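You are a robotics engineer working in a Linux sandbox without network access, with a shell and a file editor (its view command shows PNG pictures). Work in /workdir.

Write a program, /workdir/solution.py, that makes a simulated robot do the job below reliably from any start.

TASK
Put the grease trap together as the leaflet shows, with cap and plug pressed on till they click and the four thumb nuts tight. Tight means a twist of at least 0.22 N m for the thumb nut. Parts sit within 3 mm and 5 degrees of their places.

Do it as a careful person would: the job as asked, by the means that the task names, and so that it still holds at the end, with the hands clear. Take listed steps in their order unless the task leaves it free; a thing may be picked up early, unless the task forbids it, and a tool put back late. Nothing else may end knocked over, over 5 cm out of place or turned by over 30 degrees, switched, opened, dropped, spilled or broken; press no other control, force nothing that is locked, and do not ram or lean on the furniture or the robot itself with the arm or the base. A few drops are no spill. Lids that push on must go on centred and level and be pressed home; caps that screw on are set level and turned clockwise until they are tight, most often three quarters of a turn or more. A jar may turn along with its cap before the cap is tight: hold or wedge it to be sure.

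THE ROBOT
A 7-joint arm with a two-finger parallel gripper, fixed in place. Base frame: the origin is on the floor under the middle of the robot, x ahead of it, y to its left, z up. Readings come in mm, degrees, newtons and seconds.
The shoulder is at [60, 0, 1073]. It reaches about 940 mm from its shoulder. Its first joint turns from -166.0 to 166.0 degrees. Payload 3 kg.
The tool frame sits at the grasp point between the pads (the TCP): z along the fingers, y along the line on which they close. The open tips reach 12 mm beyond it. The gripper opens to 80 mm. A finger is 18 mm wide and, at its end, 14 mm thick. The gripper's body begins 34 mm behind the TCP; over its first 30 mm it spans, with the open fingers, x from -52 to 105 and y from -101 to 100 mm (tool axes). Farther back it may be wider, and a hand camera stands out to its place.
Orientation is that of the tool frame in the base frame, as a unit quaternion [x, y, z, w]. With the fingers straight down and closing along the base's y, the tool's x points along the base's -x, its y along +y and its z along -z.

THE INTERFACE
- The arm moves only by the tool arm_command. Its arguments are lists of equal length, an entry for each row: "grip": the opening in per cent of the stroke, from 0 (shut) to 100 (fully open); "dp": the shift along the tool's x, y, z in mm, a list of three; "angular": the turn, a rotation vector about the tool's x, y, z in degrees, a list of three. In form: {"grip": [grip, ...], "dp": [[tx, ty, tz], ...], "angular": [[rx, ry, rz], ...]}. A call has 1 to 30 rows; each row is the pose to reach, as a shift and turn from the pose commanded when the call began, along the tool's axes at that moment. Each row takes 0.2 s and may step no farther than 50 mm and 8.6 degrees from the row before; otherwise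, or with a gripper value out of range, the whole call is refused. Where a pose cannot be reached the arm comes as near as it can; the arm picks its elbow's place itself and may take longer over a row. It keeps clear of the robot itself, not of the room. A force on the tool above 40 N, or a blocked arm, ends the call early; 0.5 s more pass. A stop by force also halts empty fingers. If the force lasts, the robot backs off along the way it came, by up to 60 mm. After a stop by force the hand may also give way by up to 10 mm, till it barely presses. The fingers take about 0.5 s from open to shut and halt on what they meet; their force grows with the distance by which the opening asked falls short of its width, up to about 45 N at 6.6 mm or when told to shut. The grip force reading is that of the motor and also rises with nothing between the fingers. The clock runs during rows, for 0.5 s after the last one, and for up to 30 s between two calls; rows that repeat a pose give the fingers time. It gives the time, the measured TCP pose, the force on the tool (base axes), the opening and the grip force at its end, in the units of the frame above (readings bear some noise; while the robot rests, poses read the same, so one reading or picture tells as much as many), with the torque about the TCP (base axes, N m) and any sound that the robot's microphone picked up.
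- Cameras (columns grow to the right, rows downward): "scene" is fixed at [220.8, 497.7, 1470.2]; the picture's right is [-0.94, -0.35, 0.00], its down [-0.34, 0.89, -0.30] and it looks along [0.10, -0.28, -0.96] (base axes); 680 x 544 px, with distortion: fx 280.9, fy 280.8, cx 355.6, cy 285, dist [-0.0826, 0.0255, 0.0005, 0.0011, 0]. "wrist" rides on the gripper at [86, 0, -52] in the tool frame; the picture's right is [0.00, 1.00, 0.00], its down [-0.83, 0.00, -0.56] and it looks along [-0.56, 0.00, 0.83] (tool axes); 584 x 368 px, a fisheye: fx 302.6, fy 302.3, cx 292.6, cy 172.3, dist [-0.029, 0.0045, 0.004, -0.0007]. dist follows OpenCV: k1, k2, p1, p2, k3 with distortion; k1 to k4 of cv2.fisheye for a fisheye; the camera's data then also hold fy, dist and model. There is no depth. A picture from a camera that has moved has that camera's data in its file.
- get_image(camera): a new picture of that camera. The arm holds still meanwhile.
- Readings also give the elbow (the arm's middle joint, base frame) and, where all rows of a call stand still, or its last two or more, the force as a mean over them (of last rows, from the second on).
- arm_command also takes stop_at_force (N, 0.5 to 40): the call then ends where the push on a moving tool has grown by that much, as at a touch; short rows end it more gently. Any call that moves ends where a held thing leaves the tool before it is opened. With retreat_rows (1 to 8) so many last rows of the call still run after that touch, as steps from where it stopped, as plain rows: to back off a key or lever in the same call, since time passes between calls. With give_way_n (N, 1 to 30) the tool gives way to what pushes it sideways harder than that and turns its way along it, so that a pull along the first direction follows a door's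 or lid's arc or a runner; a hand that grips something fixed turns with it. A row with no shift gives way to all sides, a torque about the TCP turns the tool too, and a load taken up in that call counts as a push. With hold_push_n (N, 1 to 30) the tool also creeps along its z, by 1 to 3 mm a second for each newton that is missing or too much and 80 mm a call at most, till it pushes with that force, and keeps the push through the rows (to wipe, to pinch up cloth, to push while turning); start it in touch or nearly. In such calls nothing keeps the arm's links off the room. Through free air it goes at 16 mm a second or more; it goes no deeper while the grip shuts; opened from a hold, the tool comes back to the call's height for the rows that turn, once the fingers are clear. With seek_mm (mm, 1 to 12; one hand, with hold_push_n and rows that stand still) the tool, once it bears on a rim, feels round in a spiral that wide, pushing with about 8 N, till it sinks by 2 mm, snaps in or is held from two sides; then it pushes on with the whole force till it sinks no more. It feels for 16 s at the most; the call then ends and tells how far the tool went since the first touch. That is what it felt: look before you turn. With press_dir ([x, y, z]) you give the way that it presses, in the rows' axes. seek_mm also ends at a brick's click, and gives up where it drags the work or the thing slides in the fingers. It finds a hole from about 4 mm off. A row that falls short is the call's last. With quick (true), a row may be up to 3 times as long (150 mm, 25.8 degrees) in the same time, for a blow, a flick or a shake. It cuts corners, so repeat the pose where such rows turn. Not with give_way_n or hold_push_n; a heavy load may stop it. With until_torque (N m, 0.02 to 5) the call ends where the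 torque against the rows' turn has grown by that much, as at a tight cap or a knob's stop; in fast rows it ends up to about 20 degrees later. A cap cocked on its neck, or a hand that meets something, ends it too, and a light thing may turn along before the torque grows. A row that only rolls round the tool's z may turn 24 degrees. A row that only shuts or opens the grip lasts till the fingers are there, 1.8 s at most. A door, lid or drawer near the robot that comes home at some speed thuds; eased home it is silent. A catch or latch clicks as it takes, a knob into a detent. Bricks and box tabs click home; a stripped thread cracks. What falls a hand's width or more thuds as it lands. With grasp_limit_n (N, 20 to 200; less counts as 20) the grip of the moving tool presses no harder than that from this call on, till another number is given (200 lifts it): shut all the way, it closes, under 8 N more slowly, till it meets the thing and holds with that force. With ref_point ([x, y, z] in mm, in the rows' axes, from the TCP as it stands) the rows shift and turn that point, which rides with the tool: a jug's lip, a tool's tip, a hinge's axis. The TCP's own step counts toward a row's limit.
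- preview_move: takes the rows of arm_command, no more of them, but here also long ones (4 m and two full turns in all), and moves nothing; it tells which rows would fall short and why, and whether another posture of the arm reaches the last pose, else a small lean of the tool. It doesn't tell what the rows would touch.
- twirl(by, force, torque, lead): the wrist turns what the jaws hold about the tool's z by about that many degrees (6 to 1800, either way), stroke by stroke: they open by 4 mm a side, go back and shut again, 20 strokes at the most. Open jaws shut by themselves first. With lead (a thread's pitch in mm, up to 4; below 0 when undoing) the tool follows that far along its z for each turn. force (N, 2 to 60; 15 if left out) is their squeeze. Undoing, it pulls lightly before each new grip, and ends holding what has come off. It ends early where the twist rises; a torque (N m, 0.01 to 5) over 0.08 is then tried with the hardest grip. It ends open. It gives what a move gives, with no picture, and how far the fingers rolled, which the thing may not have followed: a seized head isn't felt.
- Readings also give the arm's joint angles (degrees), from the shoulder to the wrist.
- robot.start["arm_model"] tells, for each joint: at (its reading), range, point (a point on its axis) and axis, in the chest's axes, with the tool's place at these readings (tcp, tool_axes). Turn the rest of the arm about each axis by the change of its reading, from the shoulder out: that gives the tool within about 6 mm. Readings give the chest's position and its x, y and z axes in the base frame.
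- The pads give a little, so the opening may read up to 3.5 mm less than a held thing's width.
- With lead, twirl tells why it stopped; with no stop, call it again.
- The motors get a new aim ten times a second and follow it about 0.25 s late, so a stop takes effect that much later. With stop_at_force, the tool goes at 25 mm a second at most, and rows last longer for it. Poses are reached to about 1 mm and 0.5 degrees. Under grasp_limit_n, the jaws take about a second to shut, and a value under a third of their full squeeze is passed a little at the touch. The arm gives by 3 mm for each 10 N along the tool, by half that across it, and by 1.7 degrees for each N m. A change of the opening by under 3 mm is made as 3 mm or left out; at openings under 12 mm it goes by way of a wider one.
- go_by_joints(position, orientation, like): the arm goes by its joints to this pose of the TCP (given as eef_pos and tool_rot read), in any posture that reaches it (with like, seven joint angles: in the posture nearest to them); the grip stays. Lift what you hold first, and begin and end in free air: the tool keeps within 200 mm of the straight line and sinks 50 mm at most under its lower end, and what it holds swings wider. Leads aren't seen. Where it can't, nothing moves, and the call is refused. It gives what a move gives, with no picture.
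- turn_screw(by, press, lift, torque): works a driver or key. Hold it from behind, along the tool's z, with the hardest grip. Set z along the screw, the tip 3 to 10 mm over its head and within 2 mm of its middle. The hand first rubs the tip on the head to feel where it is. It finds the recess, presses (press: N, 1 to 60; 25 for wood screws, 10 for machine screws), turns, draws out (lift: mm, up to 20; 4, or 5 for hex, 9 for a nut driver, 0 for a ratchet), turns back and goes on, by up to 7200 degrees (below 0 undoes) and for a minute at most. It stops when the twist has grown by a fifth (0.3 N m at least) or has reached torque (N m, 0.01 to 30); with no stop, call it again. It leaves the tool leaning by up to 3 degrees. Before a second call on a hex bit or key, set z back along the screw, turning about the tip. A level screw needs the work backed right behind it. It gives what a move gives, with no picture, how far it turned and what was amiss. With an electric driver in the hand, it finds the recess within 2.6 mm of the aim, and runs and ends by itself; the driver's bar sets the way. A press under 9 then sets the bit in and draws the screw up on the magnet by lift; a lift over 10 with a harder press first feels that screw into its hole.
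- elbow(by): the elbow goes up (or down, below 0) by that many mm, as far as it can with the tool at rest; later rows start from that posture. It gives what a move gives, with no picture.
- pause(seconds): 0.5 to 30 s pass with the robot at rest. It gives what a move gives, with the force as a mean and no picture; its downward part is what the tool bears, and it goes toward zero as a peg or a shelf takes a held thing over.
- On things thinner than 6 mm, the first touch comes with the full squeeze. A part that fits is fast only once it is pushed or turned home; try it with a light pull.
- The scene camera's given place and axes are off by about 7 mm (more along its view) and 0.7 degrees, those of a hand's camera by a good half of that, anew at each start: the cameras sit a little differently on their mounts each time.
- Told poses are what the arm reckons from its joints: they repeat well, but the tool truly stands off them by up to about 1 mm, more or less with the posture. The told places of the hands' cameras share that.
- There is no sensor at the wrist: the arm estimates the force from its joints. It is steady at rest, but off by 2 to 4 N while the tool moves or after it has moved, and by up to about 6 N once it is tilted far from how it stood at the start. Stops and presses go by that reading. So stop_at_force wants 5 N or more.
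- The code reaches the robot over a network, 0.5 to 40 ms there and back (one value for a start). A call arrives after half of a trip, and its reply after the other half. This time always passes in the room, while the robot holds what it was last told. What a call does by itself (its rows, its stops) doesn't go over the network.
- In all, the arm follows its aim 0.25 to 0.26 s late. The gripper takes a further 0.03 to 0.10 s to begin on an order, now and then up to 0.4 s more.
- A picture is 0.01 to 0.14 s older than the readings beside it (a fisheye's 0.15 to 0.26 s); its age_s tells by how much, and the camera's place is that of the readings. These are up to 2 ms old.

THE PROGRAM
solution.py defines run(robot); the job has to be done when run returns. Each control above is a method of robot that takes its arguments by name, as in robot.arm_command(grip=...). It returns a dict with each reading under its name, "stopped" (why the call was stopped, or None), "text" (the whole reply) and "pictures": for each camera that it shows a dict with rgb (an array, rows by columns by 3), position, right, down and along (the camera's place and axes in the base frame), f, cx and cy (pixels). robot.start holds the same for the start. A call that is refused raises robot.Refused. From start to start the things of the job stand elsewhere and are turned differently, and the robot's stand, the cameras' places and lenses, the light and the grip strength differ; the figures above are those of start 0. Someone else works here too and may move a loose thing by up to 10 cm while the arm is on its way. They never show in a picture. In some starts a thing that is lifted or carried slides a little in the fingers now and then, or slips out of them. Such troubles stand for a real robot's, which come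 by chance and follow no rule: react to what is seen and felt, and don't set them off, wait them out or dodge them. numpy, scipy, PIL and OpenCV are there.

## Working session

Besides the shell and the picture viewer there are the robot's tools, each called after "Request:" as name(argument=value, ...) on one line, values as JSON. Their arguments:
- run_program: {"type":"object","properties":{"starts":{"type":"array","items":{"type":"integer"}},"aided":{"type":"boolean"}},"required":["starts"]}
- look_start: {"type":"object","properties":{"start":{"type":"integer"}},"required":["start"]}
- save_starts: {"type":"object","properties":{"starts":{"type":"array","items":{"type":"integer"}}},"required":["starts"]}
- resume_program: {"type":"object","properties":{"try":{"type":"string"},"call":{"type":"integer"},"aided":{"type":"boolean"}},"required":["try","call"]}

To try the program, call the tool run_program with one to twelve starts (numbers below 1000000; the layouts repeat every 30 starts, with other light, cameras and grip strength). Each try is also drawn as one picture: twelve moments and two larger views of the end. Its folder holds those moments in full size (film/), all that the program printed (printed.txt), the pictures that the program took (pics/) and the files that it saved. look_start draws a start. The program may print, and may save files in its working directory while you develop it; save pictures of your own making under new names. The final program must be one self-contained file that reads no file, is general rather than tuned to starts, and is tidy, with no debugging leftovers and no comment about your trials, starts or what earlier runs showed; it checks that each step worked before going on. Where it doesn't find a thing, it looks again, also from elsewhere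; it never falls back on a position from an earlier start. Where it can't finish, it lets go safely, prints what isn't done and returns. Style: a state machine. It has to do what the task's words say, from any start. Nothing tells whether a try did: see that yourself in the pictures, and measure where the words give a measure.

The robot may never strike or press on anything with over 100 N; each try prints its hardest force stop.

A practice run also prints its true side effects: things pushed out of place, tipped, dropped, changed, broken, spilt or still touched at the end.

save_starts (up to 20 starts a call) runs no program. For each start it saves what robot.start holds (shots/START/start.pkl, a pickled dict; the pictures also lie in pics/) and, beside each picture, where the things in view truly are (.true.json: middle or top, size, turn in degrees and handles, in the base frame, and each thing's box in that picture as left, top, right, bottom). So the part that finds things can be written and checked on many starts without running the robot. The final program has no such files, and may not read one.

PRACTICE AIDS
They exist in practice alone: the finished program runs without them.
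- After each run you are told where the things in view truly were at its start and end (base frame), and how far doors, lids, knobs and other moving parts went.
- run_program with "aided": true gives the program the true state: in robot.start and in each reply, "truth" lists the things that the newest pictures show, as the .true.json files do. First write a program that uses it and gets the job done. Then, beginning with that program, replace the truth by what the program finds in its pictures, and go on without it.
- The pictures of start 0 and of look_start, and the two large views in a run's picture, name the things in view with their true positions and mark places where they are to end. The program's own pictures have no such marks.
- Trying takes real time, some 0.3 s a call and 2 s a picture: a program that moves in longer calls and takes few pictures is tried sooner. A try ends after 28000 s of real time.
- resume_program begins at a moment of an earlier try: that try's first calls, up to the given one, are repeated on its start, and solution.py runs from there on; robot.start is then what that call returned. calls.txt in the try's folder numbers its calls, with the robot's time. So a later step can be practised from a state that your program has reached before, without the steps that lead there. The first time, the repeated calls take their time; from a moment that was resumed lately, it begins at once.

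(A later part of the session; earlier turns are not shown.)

```bash
cd /workdir; cat src/e_plan.py
```

```text
# ---------------------------------------------------------------- the leaflet


@dataclass(eq=False)
class Step:
    kind: Kind
    seat: tuple              # where the part's foot belongs, in the trap's frame
    yaw: float = 0.0
    early: float = 0.0       # how far over its seat the part may stand before it is pressed or screwed home
    lean: float = 0.0        # how far it may be tilted on its way in
    tows: object = None      # the washer, if the pipe only serves to tow one
    thread: object = None    # how far a nut has been run down, once it is on its stud
    grasp: object = None     # how that nut was taken

    @property
    def hover(self):
        """How far over its seat the part is clear of the whole trap."""
        return STUD_Z + 19 - self.seat[2]

    def target(self, trap, yaw=0.0):
        return compose(trap, (np.array(self.seat, float), yawed(self.yaw + yaw)))


def leaflet(trap):
    """The steps in their order. The studs go crosswise, the farthest first, while there is most choice of parts."""
    studs = np.array(sorted(STUDS, key=lambda stud: -apart(carry(trap, (*stud, 0)), SHOULDER)))[[0, 3, 1, 2]]
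    return [Step(SCREEN, (-46.3, 0, FLOOR_Z), 90), Step(WEIR, (6.2, 0, FLOOR_Z), 90), Step(SCUM, (57.8, 0, FLOOR_Z), 90),
            Step(BASKET, (-92.7, 0, LEDGE_Z), 90, lean=6.0), Step(PIPE, (SOCKET[0], 0, FLOOR_Z), early=20.0),
            Step(CAP, (SOCKET[0], 0, 117.5), early=3.0), Step(LID, (0, 0, LID_Z)), Step(PLUG, (PLUG_X, 0, 151.3), early=1.2),
            *[Step(WASHER, (*stud, 157.0)) for stud in studs], *[Step(NUT, (*stud, 166.0), early=7.3) for stud in studs]]


# ---------------------------------------------------------------- where the loose things are


SURE = 0.35                  # the belief at which a thing counts as found


@dataclass(eq=False)
class Thing:
    kind: Kind
    pose: tuple
    belief: float = 0.0      # grows with each sighting, fades when it should have been seen
    distance: float = 1e4    # from the camera when its pose was measured
    visits: int = 0
    failed: list = field(default_factory=list)    # the hand's poses in grasps that came to nothing

    @property
    def middle(self):
        return middle_of(self.kind, self.pose)

    @property
    def fallen(self):
        return tilt(self.pose) > FALLEN

    @property
    def level(self):
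        """The height of what it rests on."""
        return (ON_LID if self.middle[2] > ON_LID else TABLE) if self.fallen else self.pose[0][2]

    def covers(self, points, margin=1.0):
        return np.all(np.abs(carry(inverse(self.pose), points)[..., :2]) < self.kind.extent[1, :2] + margin, axis=-1)

    def confirm(self, views, astray):
        """Measures its pose in pictures from several sides, upright unless it is astray; False if they don't show it."""
        kind = self.kind
        fit = fit_part(kind, views, standing(*self.middle[:2], z=self.level) if self.fallen else self.pose, 6.0)
        if astray and kind.tilts and fit.support < 0.9:
            lying = fit_fallen(kind, views, self.middle, bearing(self.pose[1][:, 2]), self.level)
            fit = lying if lying.support > max(fit.support + 0.05, 0.55) else fit
            leaning = fit_part(kind, views, fit.pose, 3.0, 4.0, 12.0, (7, 5, 4, 2.5))
            sunk = carry(leaning.pose, kind.body)[:, 2].min() < self.level - 4
            fit = leaning if leaning.support > max(fit.support + 0.15, 0.75) and not sunk else fit
        if astray and kind.period and (fit.support < 0.7 or tilt(self.pose) > 0.1):
            leaning = fit_askew(kind, views, self.pose)
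            fit = leaning if tilt(leaning.pose) < FALLEN and leaning.support > fit.support + 0.05 else fit
        self.visits += 1
        if fit.support < 0.5 or fit.shown < 0.3:
            self.belief *= 0.2
            return False
        self.pose, self.belief, self.distance = fit.pose, 1.5, 400.0
        return True


@dataclass
class Bench:
    trap: tuple = None
    things: list = field(default_factory=list)
    done: list = field(default_factory=list)      # the steps whose parts are fitted
    astray: set = field(default_factory=set)      # the kinds that may have fallen over, or onto the lid
    vacant: list = field(default_factory=list)    # things as they stood before they were taken
    last_foot: np.ndarray = None                  # where the foot was of the part that left the hand last

    def wanted(self, kind):
        return kind.count - sum(step.kind is kind for step in self.done)

    def ranked(self, kind):
        return sorted((thing for thing in self.things if thing.kind is kind), key=lambda thing: -thing.belief)

    def found(self, kind):
        return [thing for thing in self.ranked(kind)[:self.wanted(kind)] if thing.belief > SURE]

    def assembly(self):
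        return np.vstack([carry(self.trap, TRAP.body), *(carry(step.target(self.trap), step.kind.body) for step in self.done)])

    def obstacles(self, but=None):
        """Points on all that is in the way, or in the way of taking this thing."""
        loose = [carry(thing.pose, thing.kind.body) for kind in PARTS for thing in self.found(kind) if thing is not but]
        rack = [carry(thing.pose, RACK) for thing in self.vacant + self.things if thing.kind in PLATES and thing.belief > SURE]
        points = np.vstack([self.assembly(), *loose, *([] if but and but.kind in PLATES else rack)])
        return points[(points[:, 2] > but.level + 1) & ~but.covers(points)] if but in self.things else points

    def hides(self, eye, point):
        """Whether the trap stands between the eye and a point on the bench."""
        heights = np.linspace(point[2], max(ON_LID, point[2]), 8)[:, None]
        sight = carry(inverse(self.trap), point + (eye - point) * (heights - point[2]) / (eye[2] - point[2]))
        return bool(np.all(np.abs(sight[1:, :2]) < (RIM_X + 10, RIM_Y + 10), axis=1).any()
                    or not self.wanted(LID) and np.all(np.abs(sight[-1, :2]) < (LID_X + 10, LID_Y + 10)))

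    def in_sight(self, view, thing):
        top = thing.middle + UP * thing.kind.height / 2
        way, length = unit(top - view.eye), np.linalg.norm(top - view.eye)
        if way[2] > -0.6 or not view.shows(view.project(carry(thing.pose, thing.kind.body))).all():
            return False
        offset = self.obstacles(thing) - view.eye
        return not np.any((offset @ way < length) & (np.linalg.norm(np.cross(offset, way), axis=1) < 20))

    def possible(self, thing):
        """Whether a loose thing can be where it seems to be."""
        offset = np.abs(carry(inverse(self.trap), thing.middle)[:2])
        if thing.level > ON_LID - 5:
            seats = [step.target(self.trap)[0] for step in self.done if step.kind is thing.kind]
            return np.all(offset < (LID_X, LID_Y)) and all(apart(seat, thing.middle) > 15 for seat in seats)
        hosts = [host for kind in (LID, BASKET) for host in self.found(kind) if host is not thing]
        if thing.kind not in PLATES and any(place.covers(thing.middle, 20) for place in self.vacant if place.kind in PLATES):
            return False
        return np.any(offset > (RIM_X, RIM_Y)) and not any(host.belief > 1 and host.covers(thing.middle) for host in hosts)

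    def note(self, view):
        """Takes in what a picture shows of the parts that are still wanted."""
        for kind in filter(self.wanted, PARTS):
            astray, seen = kind in self.astray, []
            levels = [kind.foot] + [ON_LID] * (astray and not self.wanted(LID))
            for pose, score in [sighting for z in levels for sighting in sightings(kind, view, z, fallen=astray)]:
                new = Thing(kind, pose)
                same = [t for t in self.ranked(kind) if np.linalg.norm(t.middle - new.middle) < max(14, kind.size / 3)]
                thing = same[0] if same else new
                self.things += [] if same else [thing]
                thing.belief = min(thing.belief + score - 0.25, 1.5)
                distance = np.linalg.norm(pose[0] - view.eye) / score
                if distance < 1.3 * thing.distance:
                    thing.pose, thing.distance = pose, distance
                seen.append(thing)
            for thing in self.ranked(kind):
                if thing not in seen and self.in_sight(view, thing):
                    thing.belief = 0.5 * thing.belief - 0.05
        self.things = [thing for thing in self.things if thing.belief > 0 and self.possible(thing)]

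    def taken(self, thing):
        self.things = [other for other in self.things if np.linalg.norm(other.middle - thing.middle) > 20]
        if thing.level == thing.kind.foot and not thing.fallen:
            self.vacant.append(replace(thing))


# ---------------------------------------------------------------- planning grasps

ROOMY = 12.0                 # clearance beyond which more is no better
OVER_ALL = TABLE + 205.0     # nothing of the job reaches this high
HOVER = 50.0                 # over a grasp, for the last look
HOPELESS, DETOUR = 300.0, 40.0    # costs: of what can't be done, and of setting a part down on the way
SPINS = np.arange(-95.0, 190.0, 5.0)
JAW_PLAY = 12.0              # how much wider than a part the jaws open for it


def hand_boxes(gap):
    """The gripper, the way that its jaws shut and its camera as boxes (low corner, high corner) in the tool's frame."""
    boxes = [((-26, -103, -126), (26, 103, -34)), ((-52, -19, -98), (105, 19, -39)), ((-33, -35, -110), (33, 35, -45)),
             ((-45, -45, -200), (45, 45, -105)), ((-26, -92, -150), (26, 0, -126))]
    inner = max(gap - JAW_PLAY, 0.0) / 2
    for thick, back, front in ((15, -4, 12), (21, -20, -4), (27, -34, -20)):
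        boxes += [((-10, inner, back), (10, gap / 2 + thick, front)), ((-10, -gap / 2 - thick, back), (10, -inner, front))]
    return np.array(boxes, float)


BODY_CORNERS = np.vstack([corners(*box) for box in hand_boxes(0)[:2]])


def box_distance(boxes, pose, points):
    """How far the nearest point is from boxes that stand at a pose; below zero if it is inside."""
    local = carry(inverse(pose), points).T
    beyond = np.abs(local[:, None] - boxes.mean(1).T[..., None]) - np.ptp(boxes, axis=1).T[..., None] / 2
    deepest = beyond.max(0).min(initial=ROOMY)
    return deepest if deepest < 0 else np.sqrt((np.maximum(beyond, 0) ** 2).sum(0).min(initial=ROOMY ** 2))


def forearm_distance(pose, points):
    """How far the nearest point is from the wrist and the forearm, which stands out to its left."""
    down = pose[1][:, 2]
    back = pose[0] - WRIST_BACK * down
    left = unit(np.cross(down, SHOULDER - back))
    inward = np.cross(left, down)
    wrist = back + WRIST_SIDE * inward
    span = np.linalg.norm(SHOULDER - wrist)
    rise = np.degrees(np.arccos(min((FOREARM ** 2 + span ** 2 - UPPER_ARM ** 2) / (2 * FOREARM * span), 1.0))) + 10
    forearm = turn(left * rise) @ unit(SHOULDER - wrist)
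    offset = points[points[:, 2] > min(back[2], wrist[2]) - 110] - wrist
    beside, least = offset @ left, ROOMY
    flat = offset - beside[:, None] * left
    for way, length, right_end, left_end in ((forearm, 200, 20, 138), (-inward, WRIST_SIDE, -56, 56)):
        radial = np.linalg.norm(flat - np.clip(flat @ way, 0, length)[:, None] * way, axis=1) - 54
        beyond = np.array([radial, np.maximum(right_end - beside, beside - left_end)])
        least = np.where(beyond.max(0) < 0, beyond.max(0), np.hypot(*np.maximum(beyond, 0))).min(initial=least)
    tube = offset - np.clip(offset @ forearm, 120, 380)[:, None] * forearm
    return min(least, np.linalg.norm(tube, axis=1).min(initial=1e3) - 60)


def clearance(poses, gap, points, kind=None, held=None, floor=TABLE):
    """The least distance between the points and the hand, the wrist and what is held, over these poses."""
    boxes = hand_boxes(gap)
    least = min(ROOMY, carry(poses[0], BODY_CORNERS)[:, 2].min() - floor)
    spread = np.hypot(*(points - poses[0][0]).T[:2])
    for pose in poses:
        drift = apart(pose[0], poses[0][0])
        if held:
            part = compose(pose, held)
            near = points[(spread < drift + kind.size + 70) & (points[:, 2] > part[0][2] - 40)]
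            least = min(least, box_distance(kind.extent[None], part, near))
        near = points[(spread < drift + 190) & (points[:, 2] > pose[0][2] - 30)]
        least = min(least, box_distance(boxes, pose, near))
        least = min(least, forearm_distance(pose, points))
        if least < -8:
            break
    return least


def crowding(room):
    return (ROOMY - room) ** 2 / 8 + (60.0 if room < 1.5 else 0.0)


def strain(pose):
    """A cost for standing at the end of the arm's reach or of the wrist's turn."""
    if not in_reach(pose):
        return HOPELESS
    spin = to_polar(pose)[3]
    return 0.3 * max(wrist_distance(pose) - 700, 0.0) + 0.01 * abs(spin - 10) + 0.5 * max(abs(spin - 45) - 145, 0.0)


@dataclass
class Grasp:
    thing: Thing
    turn: float              # the hand's heading, counted from the thing's x if it has one
    pitch: float = 0.0
    roll: float = 0.0
    offset: float = 0.0
    slant: float = 0.0       # 0 if the way in and out is upright, 1 if it runs along the fingers
    swerve: float = 0.0      # how much that way leads to the hand's left
    aside: bool = False      # the thing has to be set down and taken again before it can be fitted

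    def pose(self, aligned=False):
        """The hand's pose; aligned leaves out the roll, which the thing follows once it is gripped."""
        thing, kind, lean = self.thing, self.thing.kind, np.radians([self.pitch, self.roll])
        heading = self.turn + (bearing(thing.pose[1][:, 0]) if kind.period else 0.0)
        aim = carry(thing.pose, UP * (kind.waist if thing.fallen else kind.hold)) + yawed(heading)[:, 0] * self.offset
        dip = 12 * np.cos(lean).prod() + np.abs(np.sin(lean)) @ [9.0, (kind.width + JAW_PLAY) / 2 + 15]
        return (at_height(aim, max(aim[2], thing.level + (2.0 if thing.fallen else kind.floor) + dip)),
                hand_axes(heading, self.pitch, 0.0 if aligned else self.roll))

    def held(self):
        """The thing's pose in the tool's frame. The jaws take out a lean; a round thing counts as turned like the hand."""
        pose, kind = self.thing.pose, self.thing.kind
        if not self.thing.fallen:
            length = pose[1][:, 0] if kind.period else yawed(self.turn)[:, 0]
            across = unit(np.cross(UP, length))
            axes = np.column_stack([length, across, np.cross(length, across)])
            pose = carry(pose, UP * kind.hold) - axes[:, 2] * kind.hold, axes
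        return compose(inverse(self.pose(aligned=True)), pose)

    def way_out(self, low=0.0, high=None):
        """The hand's poses from one height over the grasp to another, by default till all is cleared."""
        place, axes = self.pose()
        high = max(OVER_ALL - self.thing.level, HOVER) if high is None else high
        drift = self.slant * (axes[:, 2] / axes[2, 2] - UP) + self.swerve * at_height(axes[:, 1], 0.0)
        return [drawn_in((place + UP * rise + drift * max(rise - 10, 0.0), axes))
                for rise in np.linspace(low, high, int((high - low) / 18) + 2)]

    def room(self, way, points):
        return clearance(way, self.thing.kind.width + JAW_PLAY, points, self.thing.kind, self.held(), self.thing.level)

    def righting(self):
        """The tilt that is left when the hand's pitch has brought the thing nearest to upright, and that pitch."""
        axis = yawed(-self.turn) @ self.thing.pose[1][:, 2]
        upright = self.pitch + np.degrees(np.arctan2(axis[0], axis[2]))
        pitches = range(-56, 47, 2) if self.thing.kind is PIPE else range(-46, 27, 2)
        return min((abs(wrap(upright - pitch)), pitch) for pitch in pitches)


def hand_at(step, trap, held, yaw, over=0.0):
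    """The hand's pose when the part is so far over its seat, tilted no more than the arm's length asks for."""
    place, axes = shifted(step.target(trap, yaw), UP * over)
    for lean in np.arange(0.0, step.lean + 0.1, 0.5):
        pose = compose((place, turn(-lean * yawed(azimuth(place))[:, 1]) @ axes), inverse(held))
        if wrist_distance(pose) < WRIST_FAR - 3:
            break
    return pose


def longest_run(flags):
    best, first = (0, 0), 0
    for k, flag in enumerate(flags):
        first = first if flag else k + 1
        best = max(best, (first, k + 1), key=lambda run: run[1] - run[0])
    return best


def plan_placing(step, bench, held, earlier=None):
    """The cost of setting a part that is held like this, and the turns about its seat to use, the first one first."""
    kind, seat, points = step.kind, step.target(bench.trap), bench.assembly()
    points = points[points[:, 2] > seat[0][2] + 1]
    yaws = np.arange(0, 360, kind.period) if kind.period else azimuth(seat[0]) + SPINS[::-1] - bearing(seat[1][:, 0])
    costs = np.zeros(len(yaws))
    for k, yaw in enumerate(yaws):
        way = [hand_at(step, bench.trap, held, yaw, step.early + over) for over in (0, 15, 30)]
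        cost = max(strain(way[0]), strain(hand_at(step, bench.trap, held, yaw, step.hover)))
        costs[k] = cost + crowding(clearance(way, kind.width + JAW_PLAY, points)) if cost < HOPELESS else cost
    if kind is not NUT:
        best = np.argmin(costs + (0.0 if earlier is None else 0.1 * np.abs(wrap(yaws - earlier))))
        return costs[best], yaws[[best]]
    first, last = longest_run(costs < 40)
    return (np.mean(costs[first:last]) + 300 / (last - first), yaws[first:last]) if last - first > 10 else (HOPELESS, yaws)


def turns_for(thing):
    """The headings of the hand that a thing's shape leaves open."""
    if thing.kind.period:
        return 0.0, 180.0
    if thing.fallen and tilt(thing.pose) < 150:
        return bearing(thing.pose[1][:, 2]) + np.array([0.0, 180.0])
    return azimuth(thing.pose[0]) + np.arange(-100, 201, 10)


def best_grasp(bench, things, leans, further_cost):
    """The cheapest of the grasps with these leans, (cost, pitch, roll, offset), and a clear way; or None."""
    least, best = HOPELESS, None
    obstacles = {thing: bench.obstacles(thing) for thing in things}
    for lean_cost, *lean in sorted(leans):
        for thing in things if lean_cost < least else []:
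            for cost, turn_ in sorted((lean_cost + strain(Grasp(thing, t, *lean).pose()), t) for t in turns_for(thing)):
                grasp = Grasp(thing, turn_, *lean)
                if cost >= least:
                    break
                cost += further_cost(grasp) + 10 * max(1.0 - thing.belief, 0.0)
                cost += 25 * sum(angle_between(grasp.pose(), pose) < 15 for pose in thing.failed)
                bound = cost + crowding(grasp.room([grasp.pose()], obstacles[thing])) if cost < least else cost
                for slant, swerve in [(s, w) for w in (0, 0.3, -0.3) for s in ((0, 1) if any(lean[:2]) else (0,))]:
                    grasp = Grasp(thing, turn_, *lean, slant, swerve)
                    way = grasp.way_out() if bound < least - 0.5 else []
                    if way and all(wrist_distance(pose) >= WRIST_NEAR for pose in way):
                        total = cost + crowding(grasp.room(way, obstacles[thing])) + 10 * abs(swerve)
                        least, best = (total, grasp) if total < least else (least, best)
    return best


def plan_grasp(step, bench, things):
    """The best way to take one of these things so that it can be set in its place, if need be by way of the bench."""
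    kind, known = step.kind, {}
    if things[0].fallen:
        return plan_righting(bench, things[0])

    def placing_cost(grasp):
        key = grasp.pitch, grasp.roll, grasp.offset, grasp.turn if kind.period else 0
        if key not in known:
            own_room = box_distance(hand_boxes(0)[:2], inverse(grasp.held()), kind.body)
            height = grasp.pose()[0][2] - grasp.thing.level
            overlap = kind.height + 12 - height - kind.width / 2 * abs(np.sin(np.radians(grasp.roll)))
            askew = grasp.roll and not kind.period
            cost = HOPELESS if askew else plan_placing(step, bench, grasp.held())[0]
            aside = not kind.period and cost > DETOUR
            known[key] = crowding(own_room) + (HOPELESS if grasp.roll and overlap < 5 else DETOUR if aside else cost), aside
        return known[key]

    offsets = np.linspace(-kind.leeway, kind.leeway, 7) if kind.leeway else [0.0]
    leans = [(0.5 * abs(p) + 1.5 * abs(r) + 6 * abs(o) / max(kind.leeway, 1), p, r, o)
             for p in range(-44, 45 if step.tows else 29, 4) for r in range(-18, 19, 3) for o in offsets]
    best = best_grasp(bench, [t for t in things if not t.fallen], leans, lambda grasp: placing_cost(grasp)[0])
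    return best and replace(best, aside=placing_cost(best)[1])


def plan_righting(bench, thing):
    """The grasp across a fallen part that lets the hand turn it farthest towards upright."""
    if thing.kind is PIPE and bench.last_foot is not None:    # its ends look alike, but it topples away from its foot
        flipped = compose(thing.pose, (UP * PIPE.height, turn([0, 180, 0])))
        thing.pose = min(thing.pose, flipped, key=lambda pose: apart(pose[0], bench.last_foot))
    leans = [(0.1 * abs(p) + 1.5 * abs(r), p, r, 0.0) for p in range(-46, 27, 4) for r in (0, -6, 6)]
    best = best_grasp(bench, [thing], leans, lambda grasp: grasp.righting()[0] + 0.1 * abs(grasp.righting()[1]))
    return best and replace(best, aside=True)


def narrowness(place, points):
    """A cost for using a place that has come free; those of the large parts lie well within the bench."""
    point = place.pose[0]
    return (crowding(min(np.hypot(*(points - point).T[:2]).min() / 10, ROOMY)) + 6.0 * (place.kind.size < 50)
            + strain((point + UP * 15, hand_axes(azimuth(point)))) / 10)


def plan_set_down(bench, grasp):
    """Where to put down what is held: a round part on the roomiest place that has come free, others where they were."""
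    kind, points = grasp.thing.kind, bench.obstacles()
    if kind.period:
        return grasp
    costs = {Thing(kind, standing(*place.pose[0][:2]), 1.0, failed=place.failed): narrowness(place, points)
             for place in bench.vacant if place.kind not in PLATES}
    pitch = grasp.righting()[1] if grasp.thing.fallen else grasp.pitch
    return best_grasp(bench, list(costs), [(0.0, pitch, 0.0, 0.0)], lambda other: costs[other.thing]) or grasp


def awkwardness(bench, washer):
    """A cost for taking this washer once the lid is on."""
    later = replace(bench, done=leaflet(bench.trap)[:-2 * len(STUDS)], things=bench.things + [washer])
    grasp = best_grasp(later, [washer], [(0.1 * abs(p), p, 0.0, 0.0) for p in (0, 8, 16)], lambda grasp: 0.0)
    return crowding(grasp.room(grasp.way_out(), later.obstacles(washer))) + 0.1 * abs(grasp.pitch) if grasp else HOPELESS


def plan_towing(bench, washer, hand, held):
    """The hand's poses while the pipe draws a washer, in a line or a bow, to a place where it will be easy to take."""
    (start, axes), points = compose(hand, held), bench.obstacles(washer)
    least, best = HOPELESS, [hand]
    for length in range(40, 270, 20):
        for shift in [yawed(azimuth(start) + way)[:, 0] * length for way in range(90, 271, 6)]:
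            options = []
            for spin, bow in [(s, b) for s in (0, 20, -20) for b in (0, 0.2, -0.2)]:
                poses = [compose((start + shift * share + np.cross(UP, shift) * bow * np.sin(np.pi * share),
                                  yawed(spin * share) @ axes), inverse(held)) for share in np.linspace(0, 1, length // 15 + 1)]
                cost = length / 40 + 5 * abs(bow) + max(map(strain, poses))
                room = clearance(poses[::-1], PIPE.width, points, PIPE, held) if cost < least else 0.0
                options.append((cost + crowding(room), poses))
            cost, poses = min(options, key=lambda option: option[0])
            if cost < min(least, 25):
                cost += awkwardness(bench, Thing(WASHER, standing(*(start + shift)[:2]), 1.5))
                least, best = (cost, poses) if cost < least else (least, best)
    return best


def plan_press(step, bench, gap):
    """The hand's pose when its finger tips rest on the part and that is home."""
    top = step.target(bench.trap)[0] + UP * step.kind.height
    points = bench.assembly()
    options = []
    for pitch in (0.0, 4.0, 8.0, 12.0):
        for spin in SPINS[::2]:
            axes = hand_axes(azimuth(top) + spin, pitch)
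            pose = top - 12 * axes[:, 2] + UP * 9 * np.sin(np.radians(pitch)), axes
            options.append((pitch + strain(pose) + crowding(clearance([pose], gap, points)), pose))
    return min(options, key=lambda option: option[0])[1]


# ---------------------------------------------------------------- screwing a nut down

THREAD_PITCH = 1.25
LOOSE_RUN, SNUG_RUN = 1750.0, 2130.0    # degrees turned when a nut is well over its washer, and just on it
FULL_RUN = 2450.0            # by then it has to be down
TIGHT = 0.42                 # N m; well over the 0.22 asked for, as the torque is only estimated


class Thread:
    """Turns a held nut down its stud in strokes, between the first and the last of the given angles."""

    def __init__(self, arm, held, angles, seat_height):
        self.arm, self.held, self.seat_height = arm, held, seat_height
        self.first, self.last = angles[0], angles[-1]
        self.foot, self.angle = at_height(compose(arm.pose, held)[0], seat_height + 6.8), self.first
        self.turned, self.tight = 0.0, False
        self.offset = np.zeros(3)    # from where the stud is seen to where the arm feels it
        self.idle = [arm.twist]      # torque readings while the nut runs freely

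    def hand(self, angle):
        """The hand's pose at an angle about the stud; with the jaws shut it follows the thread."""
        fall = 0.0 if self.arm.gap else (self.angle - angle) * THREAD_PITCH / 360
        return compose((at_height(self.foot, max(self.foot[2] - fall, self.seat_height)), yawed(angle)), inverse(self.held))

    def swing(self, angle, step, **options):
        angles = np.linspace(self.angle, angle, int(np.ceil(abs(angle - self.angle) / step)) + 1)[1:]
        stopped = self.arm.send([self.hand(a) for a in (*angles, angle)], quick=step > 8, **options)
        if stopped:
            angle += wrap(bearing(compose(self.arm.pose, self.held)[1][:, 0]) - angle, -60.0 if angle < self.angle else -300.0)
        self.turned += 0.0 if self.arm.gap else self.angle - angle
        self.foot, self.angle = compose(self.hand(angle), self.held)[0], angle
        if not self.arm.gap and np.hypot(*self.arm.force[:2]) > 4:    # yields, or each stroke would push the trap along
            self.foot = self.foot + np.clip(0.1 * at_height(self.arm.force, 0.0), -1.5, 1.5)
        return stopped

    def regrip(self, angle):
        self.arm.grip(NUT.width + JAW_PLAY)
        self.swing(angle, 22.0)
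        self.arm.grip(0.0)

    def load(self):
        return self.arm.twist - np.median(self.idle)

    def stroke(self, most, step, torque):
        """Turns on by so much at most; tells whether the torque has stopped it."""
        if self.angle - self.last < 10:
            self.regrip(self.first)
        return bool(self.swing(max(self.angle - most, self.last), step, until_torque=torque))

    def run_down(self, total):
        """Turns the nut till it has gone round by so much; False if it hasn't taken the thread, or jams on it."""
        while self.turned < total - 10:
            if self.stroke(total - self.turned, 15.0 if self.turned else 8.0, 0.6):
                if self.proves_tight():
                    return self.turned > LOOSE_RUN - 400
            else:
                self.idle.append(self.arm.twist)
            if compose(self.arm.pose, self.held)[0][2] > self.seat_height + 9.4:
                return False
        return True

    def turn_on(self):
        """One round's share: brings a loose nut down on its washer, or turns a snug one tight."""
        if self.turned < SNUG_RUN - 10:
            return self.run_down(SNUG_RUN)
        while not self.tight and self.turned < FULL_RUN + 700:
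            felt = self.stroke(140.0, 5.0, 0.5) or self.load() > 0.2 or self.turned > FULL_RUN
            self.tight = felt and self.proves_tight()
        return self.tight

    def proves_tight(self):
        """Turns on in small steps till the torque is surely high enough, or the pads slip on a tight nut."""
        loads = []
        while len(loads) < 24:
            if self.angle - self.last < (3 if loads else 30):
                self.regrip(self.first)
            self.swing(self.angle - 3, 3.0)
            loads.append(self.load())
            if len(loads) >= 3 and np.mean(loads[-3:]) > TIGHT:
                return True
            if len(loads) == 5 and np.mean(loads) < 0.1:
                return False
        return np.convolve(loads, np.full(6, 1 / 6), "valid").max() > 0.33

    def undo(self):
        """Turns the nut back till a light pull lifts it; False if it stays on its stud."""
        while self.turned > -900:
            if self.first - self.angle < 10:
                self.regrip(self.last)
            self.swing(self.first, 8.0)
            if self.turned < 10 and self.arm.line(drawn_in(shifted(self.arm.aim, UP * 9)), 1.5, stop_at_force=6) in (None, SHORT):
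                return True
        return False
```

```bash
cd /workdir; cat src/a_base.py src/d_arm.py
```

```text
"""Puts the grease trap together: plates, basket, dip pipe, cap, lid, plug, washers, thumb nuts.

Lengths are in mm and angles in degrees. A pose is a pair (position, axes) in the base frame.
"""
from collections import Counter
from contextlib import suppress
from dataclasses import dataclass, field, replace

import cv2
import numpy as np
from scipy.spatial.transform import Rotation

TABLE = 740.0
UP = np.array([0.0, 0.0, 1.0])

# ---------------------------------------------------------------- geometry


def unit(v):
    v = np.asarray(v, float)
    return v / np.linalg.norm(v, axis=-1, keepdims=True)


def turn(vector):
    return Rotation.from_rotvec(vector, degrees=True).as_matrix()


def rotvec(axes):
    return Rotation.from_matrix(axes).as_rotvec(degrees=True)


def yawed(angle):
    c, s = np.cos(np.radians(angle)), np.sin(np.radians(angle))
    return np.array([[c, -s, 0.0], [s, c, 0.0], [0.0, 0.0, 1.0]])


def bearing(v):
    return float(np.degrees(np.arctan2(v[1], v[0])))


def wrap(angle, low=-180.0, period=360.0):
    return (angle - low) % period + low


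def tilt(pose):
    return float(np.degrees(np.arccos(np.clip(pose[1][2, 2], -1, 1))))


def angle_between(a, b):
    return float(np.degrees(np.arccos(np.clip((np.trace(a[1].T @ b[1]) - 1) / 2, -1, 1))))


def at_height(p, z):
    return np.array([p[0], p[1], z], float)


def apart(p, q):
    return float(np.hypot(p[0] - q[0], p[1] - q[1]))


def compose(a, b):
    return a[0] + a[1] @ b[0], a[1] @ b[1]


def inverse(a):
    return -a[1].T @ a[0], a[1].T


def carry(pose, points):
    """Points given in the frame of a pose, in the frame that the pose is given in."""
    return np.asarray(points, float) @ pose[1].T + pose[0]


def standing(x, y, yaw=0.0, z=TABLE):
    return np.array([x, y, z], float), yawed(yaw)


def shifted(pose, by):
    return pose[0] + by, pose[1]


def spun(pose, angle):
    return pose[0], pose[1] @ yawed(angle)


# ---------------------------------------------------------------- the arm

SHOULDER = np.array([60.0, 0.0, 1073.0])
FINGERS_DOWN = np.diag([-1.0, 1.0, -1.0])
UPPER_ARM, FOREARM = 326.6, 392.8
WRIST_BACK, WRIST_SIDE = 207.0, 88.0    # from the TCP to the point where the wrist joints cross
WRIST_NEAR, WRIST_FAR = 215.0, 716.5    # how far from the shoulder that point can be
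SPIN_RANGE = (-113.0, 203.0)            # the hand's heading, counted from straight outwards
STROKE = 80.0
SHORT = "out of reach"                  # what a reply says of a row that fell short


def hand_axes(heading, pitch=0.0, roll=0.0):
    """Fingers down, the camera looking towards heading; pitch swings the tips that way, roll to its left."""
    return yawed(heading) @ turn([roll, 0, 0]) @ turn([0, -pitch, 0]) @ FINGERS_DOWN


def azimuth(p):
    return bearing(p - SHOULDER)


def wrist_distance(pose):
    back = pose[0] - WRIST_BACK * pose[1][:, 2] - SHOULDER
    along = back @ pose[1][:, 2]
    return float(np.hypot(along, np.sqrt(max(back @ back - along ** 2, 0.0)) - WRIST_SIDE))


def to_polar(pose):
    """A pose as azimuth, radius, height, spin and lean, in which a straight line is a good way to go."""
    angle = azimuth(pose[0])
    axes = yawed(-angle) @ pose[1] @ FINGERS_DOWN
    hinge = np.cross(UP, axes[:, 2])
    size = np.linalg.norm(hinge)
    lean = hinge * np.degrees(np.arctan2(size, axes[2, 2])) / max(size, 1e-9)
    spin = wrap(bearing((turn(-lean) @ axes)[:, 0]), -135.0)
    return np.array([angle, apart(pose[0], SHOULDER), pose[0][2], spin, lean[0], lean[1]])


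def from_polar(c):
    p = at_height(SHOULDER, c[2]) + yawed(c[0])[:, 0] * c[1]
    return p, yawed(c[0]) @ turn([c[4], c[5], 0.0]) @ yawed(c[3]) @ FINGERS_DOWN


def in_reach(pose):
    """The nearer the wrist, the steeper the forearm, and the less the fingers can lean outwards."""
    distance, (spin, _, inwards) = wrist_distance(pose), to_polar(pose)[3:]
    return WRIST_NEAR <= distance <= WRIST_FAR and SPIN_RANGE[0] <= spin <= SPIN_RANGE[1] and inwards >= 10 - distance / 8


def drawn_in(pose, limit=WRIST_FAR):
    """The pose, brought just as much nearer to the robot as the arm's length asks for."""
    for _ in range(6):
        excess = wrist_distance(pose) - limit
        if excess <= 0:
            break
        pose = shifted(pose, -yawed(azimuth(pose[0]))[:, 0] * (excess + 0.05))
    return pose


def in_steps(way, step, step_angle):
    """Poses along way(0..1), easing in and out, no farther apart than the steps."""
    for count in range(1, 400):
        share = np.arange(count + 1) / count
        if count > 3:
            share = 0.4 * share + 0.3 * (1 - np.cos(np.pi * share))
        poses = [way(s) for s in share]
        if all(np.linalg.norm(b[0] - a[0]) <= step and angle_between(a, b) <= step_angle for a, b in zip(poses, poses[1:])):
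            break
    return poses[1:]


def straight(a, b, step=40.0, step_angle=8.0):
    swing = rotvec(a[1].T @ b[1])
    return in_steps(lambda s: (a[0] + (b[0] - a[0]) * s, a[1] @ turn(swing * s)), step, step_angle)


def round_the_robot(a, b, step=45.0):
    first, last = to_polar(a), to_polar(b)
    return in_steps(lambda s: drawn_in(from_polar(first + (last - first) * s)) if 0 < s < 1 else (b if s else a), step, 8.2)


class Slipped(Exception):
    """What the jaws held has left them."""


class Arm:
    """Sends poses in the base frame as rows, and keeps track of the pose that is commanded."""

    def __init__(self, robot):
        self.robot = robot
        self.sounds = ""             # what the microphone has picked up
        self.gap = STROKE
        self.least_opening = 0.0     # shut jaws that read less have lost what they held
        self.read(robot.start)
        self.aim = self.pose

    def read(self, reply):
        self.reply = reply
        self.pose = np.array(reply["eef_pos"], float), Rotation.from_quat(reply["tool_rot"]).as_matrix()
        self.force, self.twist = np.array(reply["ft_force"], float), reply["wrist_torque"][2]
        self.opening = reply["opening"]
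        self.sounds += str(reply.get("heard") or "")
        return reply

    def send(self, poses, **options):
        """Goes through the poses; tells why it didn't get to the last one, or None."""
        poses = straight(self.aim, poses[0], 48.0, 25.0 if options.get("quick") else 8.4) + poses[1:]
        for first in range(0, len(poses), 30):
            rows = poses[first:first + 30]
            origin, axes = self.aim
            reply = self.read(self.robot.arm_command(
                grip=[100.0 * self.gap / STROKE] * len(rows),
                dp=[(axes.T @ (p - origin)).tolist() for p, _ in rows],
                angular=[rotvec(axes.T @ r).tolist() for _, r in rows], **options))
            stopped = reply["stopped"] or (SHORT if SHORT in reply["text"] else None)
            self.aim = self.pose if stopped or "hold_push_n" in options else rows[-1]
            if self.least_opening and not self.gap and (self.opening < self.least_opening or "left the tool" in str(stopped)):
                raise Slipped
            if stopped:
                return stopped
        return None

    def straighten(self, height):
        """Brings an elbow that has wandered off to a side back over the arm's line, at a height; tells if it did."""
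        joints = self.reply["joint angles"]
        if abs(joints[2]) < 20:
            return False
        self.line(drawn_in(shifted(self.aim, UP * max(height - self.aim[0][2], 0.0))))
        angle, _, _, spin, _, _ = to_polar(self.aim)
        like = [angle, joints[1] * np.cos(np.radians(joints[2])), 0.0, joints[3], 0.0, joints[5], -spin]
        try:
            self.read(self.robot.go_by_joints(position=self.aim[0].tolist(), like=like,
                                              orientation=Rotation.from_matrix(self.aim[1]).as_quat().tolist()))
        except self.robot.Refused:
            self.aim = self.pose
        return True

    def line(self, pose, step=40.0, **options):
        return self.send(straight(self.aim, pose, step), **options)

    def along(self, poses, step, **options):
        """Goes through the poses in rows no longer than the step."""
        rows = []
        for a, b in zip([self.aim] + poses, poses):
            swing = rotvec(a[1].T @ b[1])
            count = int(max(np.linalg.norm(b[0] - a[0]) / step, np.linalg.norm(swing) / 8.0)) + 1
            rows += [(a[0] + (b[0] - a[0]) * k / count, a[1] @ turn(swing * k / count)) for k in range(1, count + 1)]
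        return self.send(rows + rows[-1:], **options)

    def grip(self, gap):
        self.gap = gap
        self.send([self.aim])

    def travel(self, pose, height, step=45.0):
        """Up to the height, round the robot, and down to the pose."""
        lift = drawn_in(shifted(self.aim, UP * max(height - self.aim[0][2], 0.0)))
        above = drawn_in(shifted(pose, UP * max(height - pose[0][2], 0.0)))
        poses = []
        for a, b, way in ((self.aim, lift, straight), (lift, above, round_the_robot), (above, pose, straight)):
            if np.linalg.norm(a[0] - b[0]) > 0.2 or not np.allclose(a[1], b[1], atol=2e-3):
                poses += way(a, b, step)
        return self.send(poses + [pose] * 2)
```

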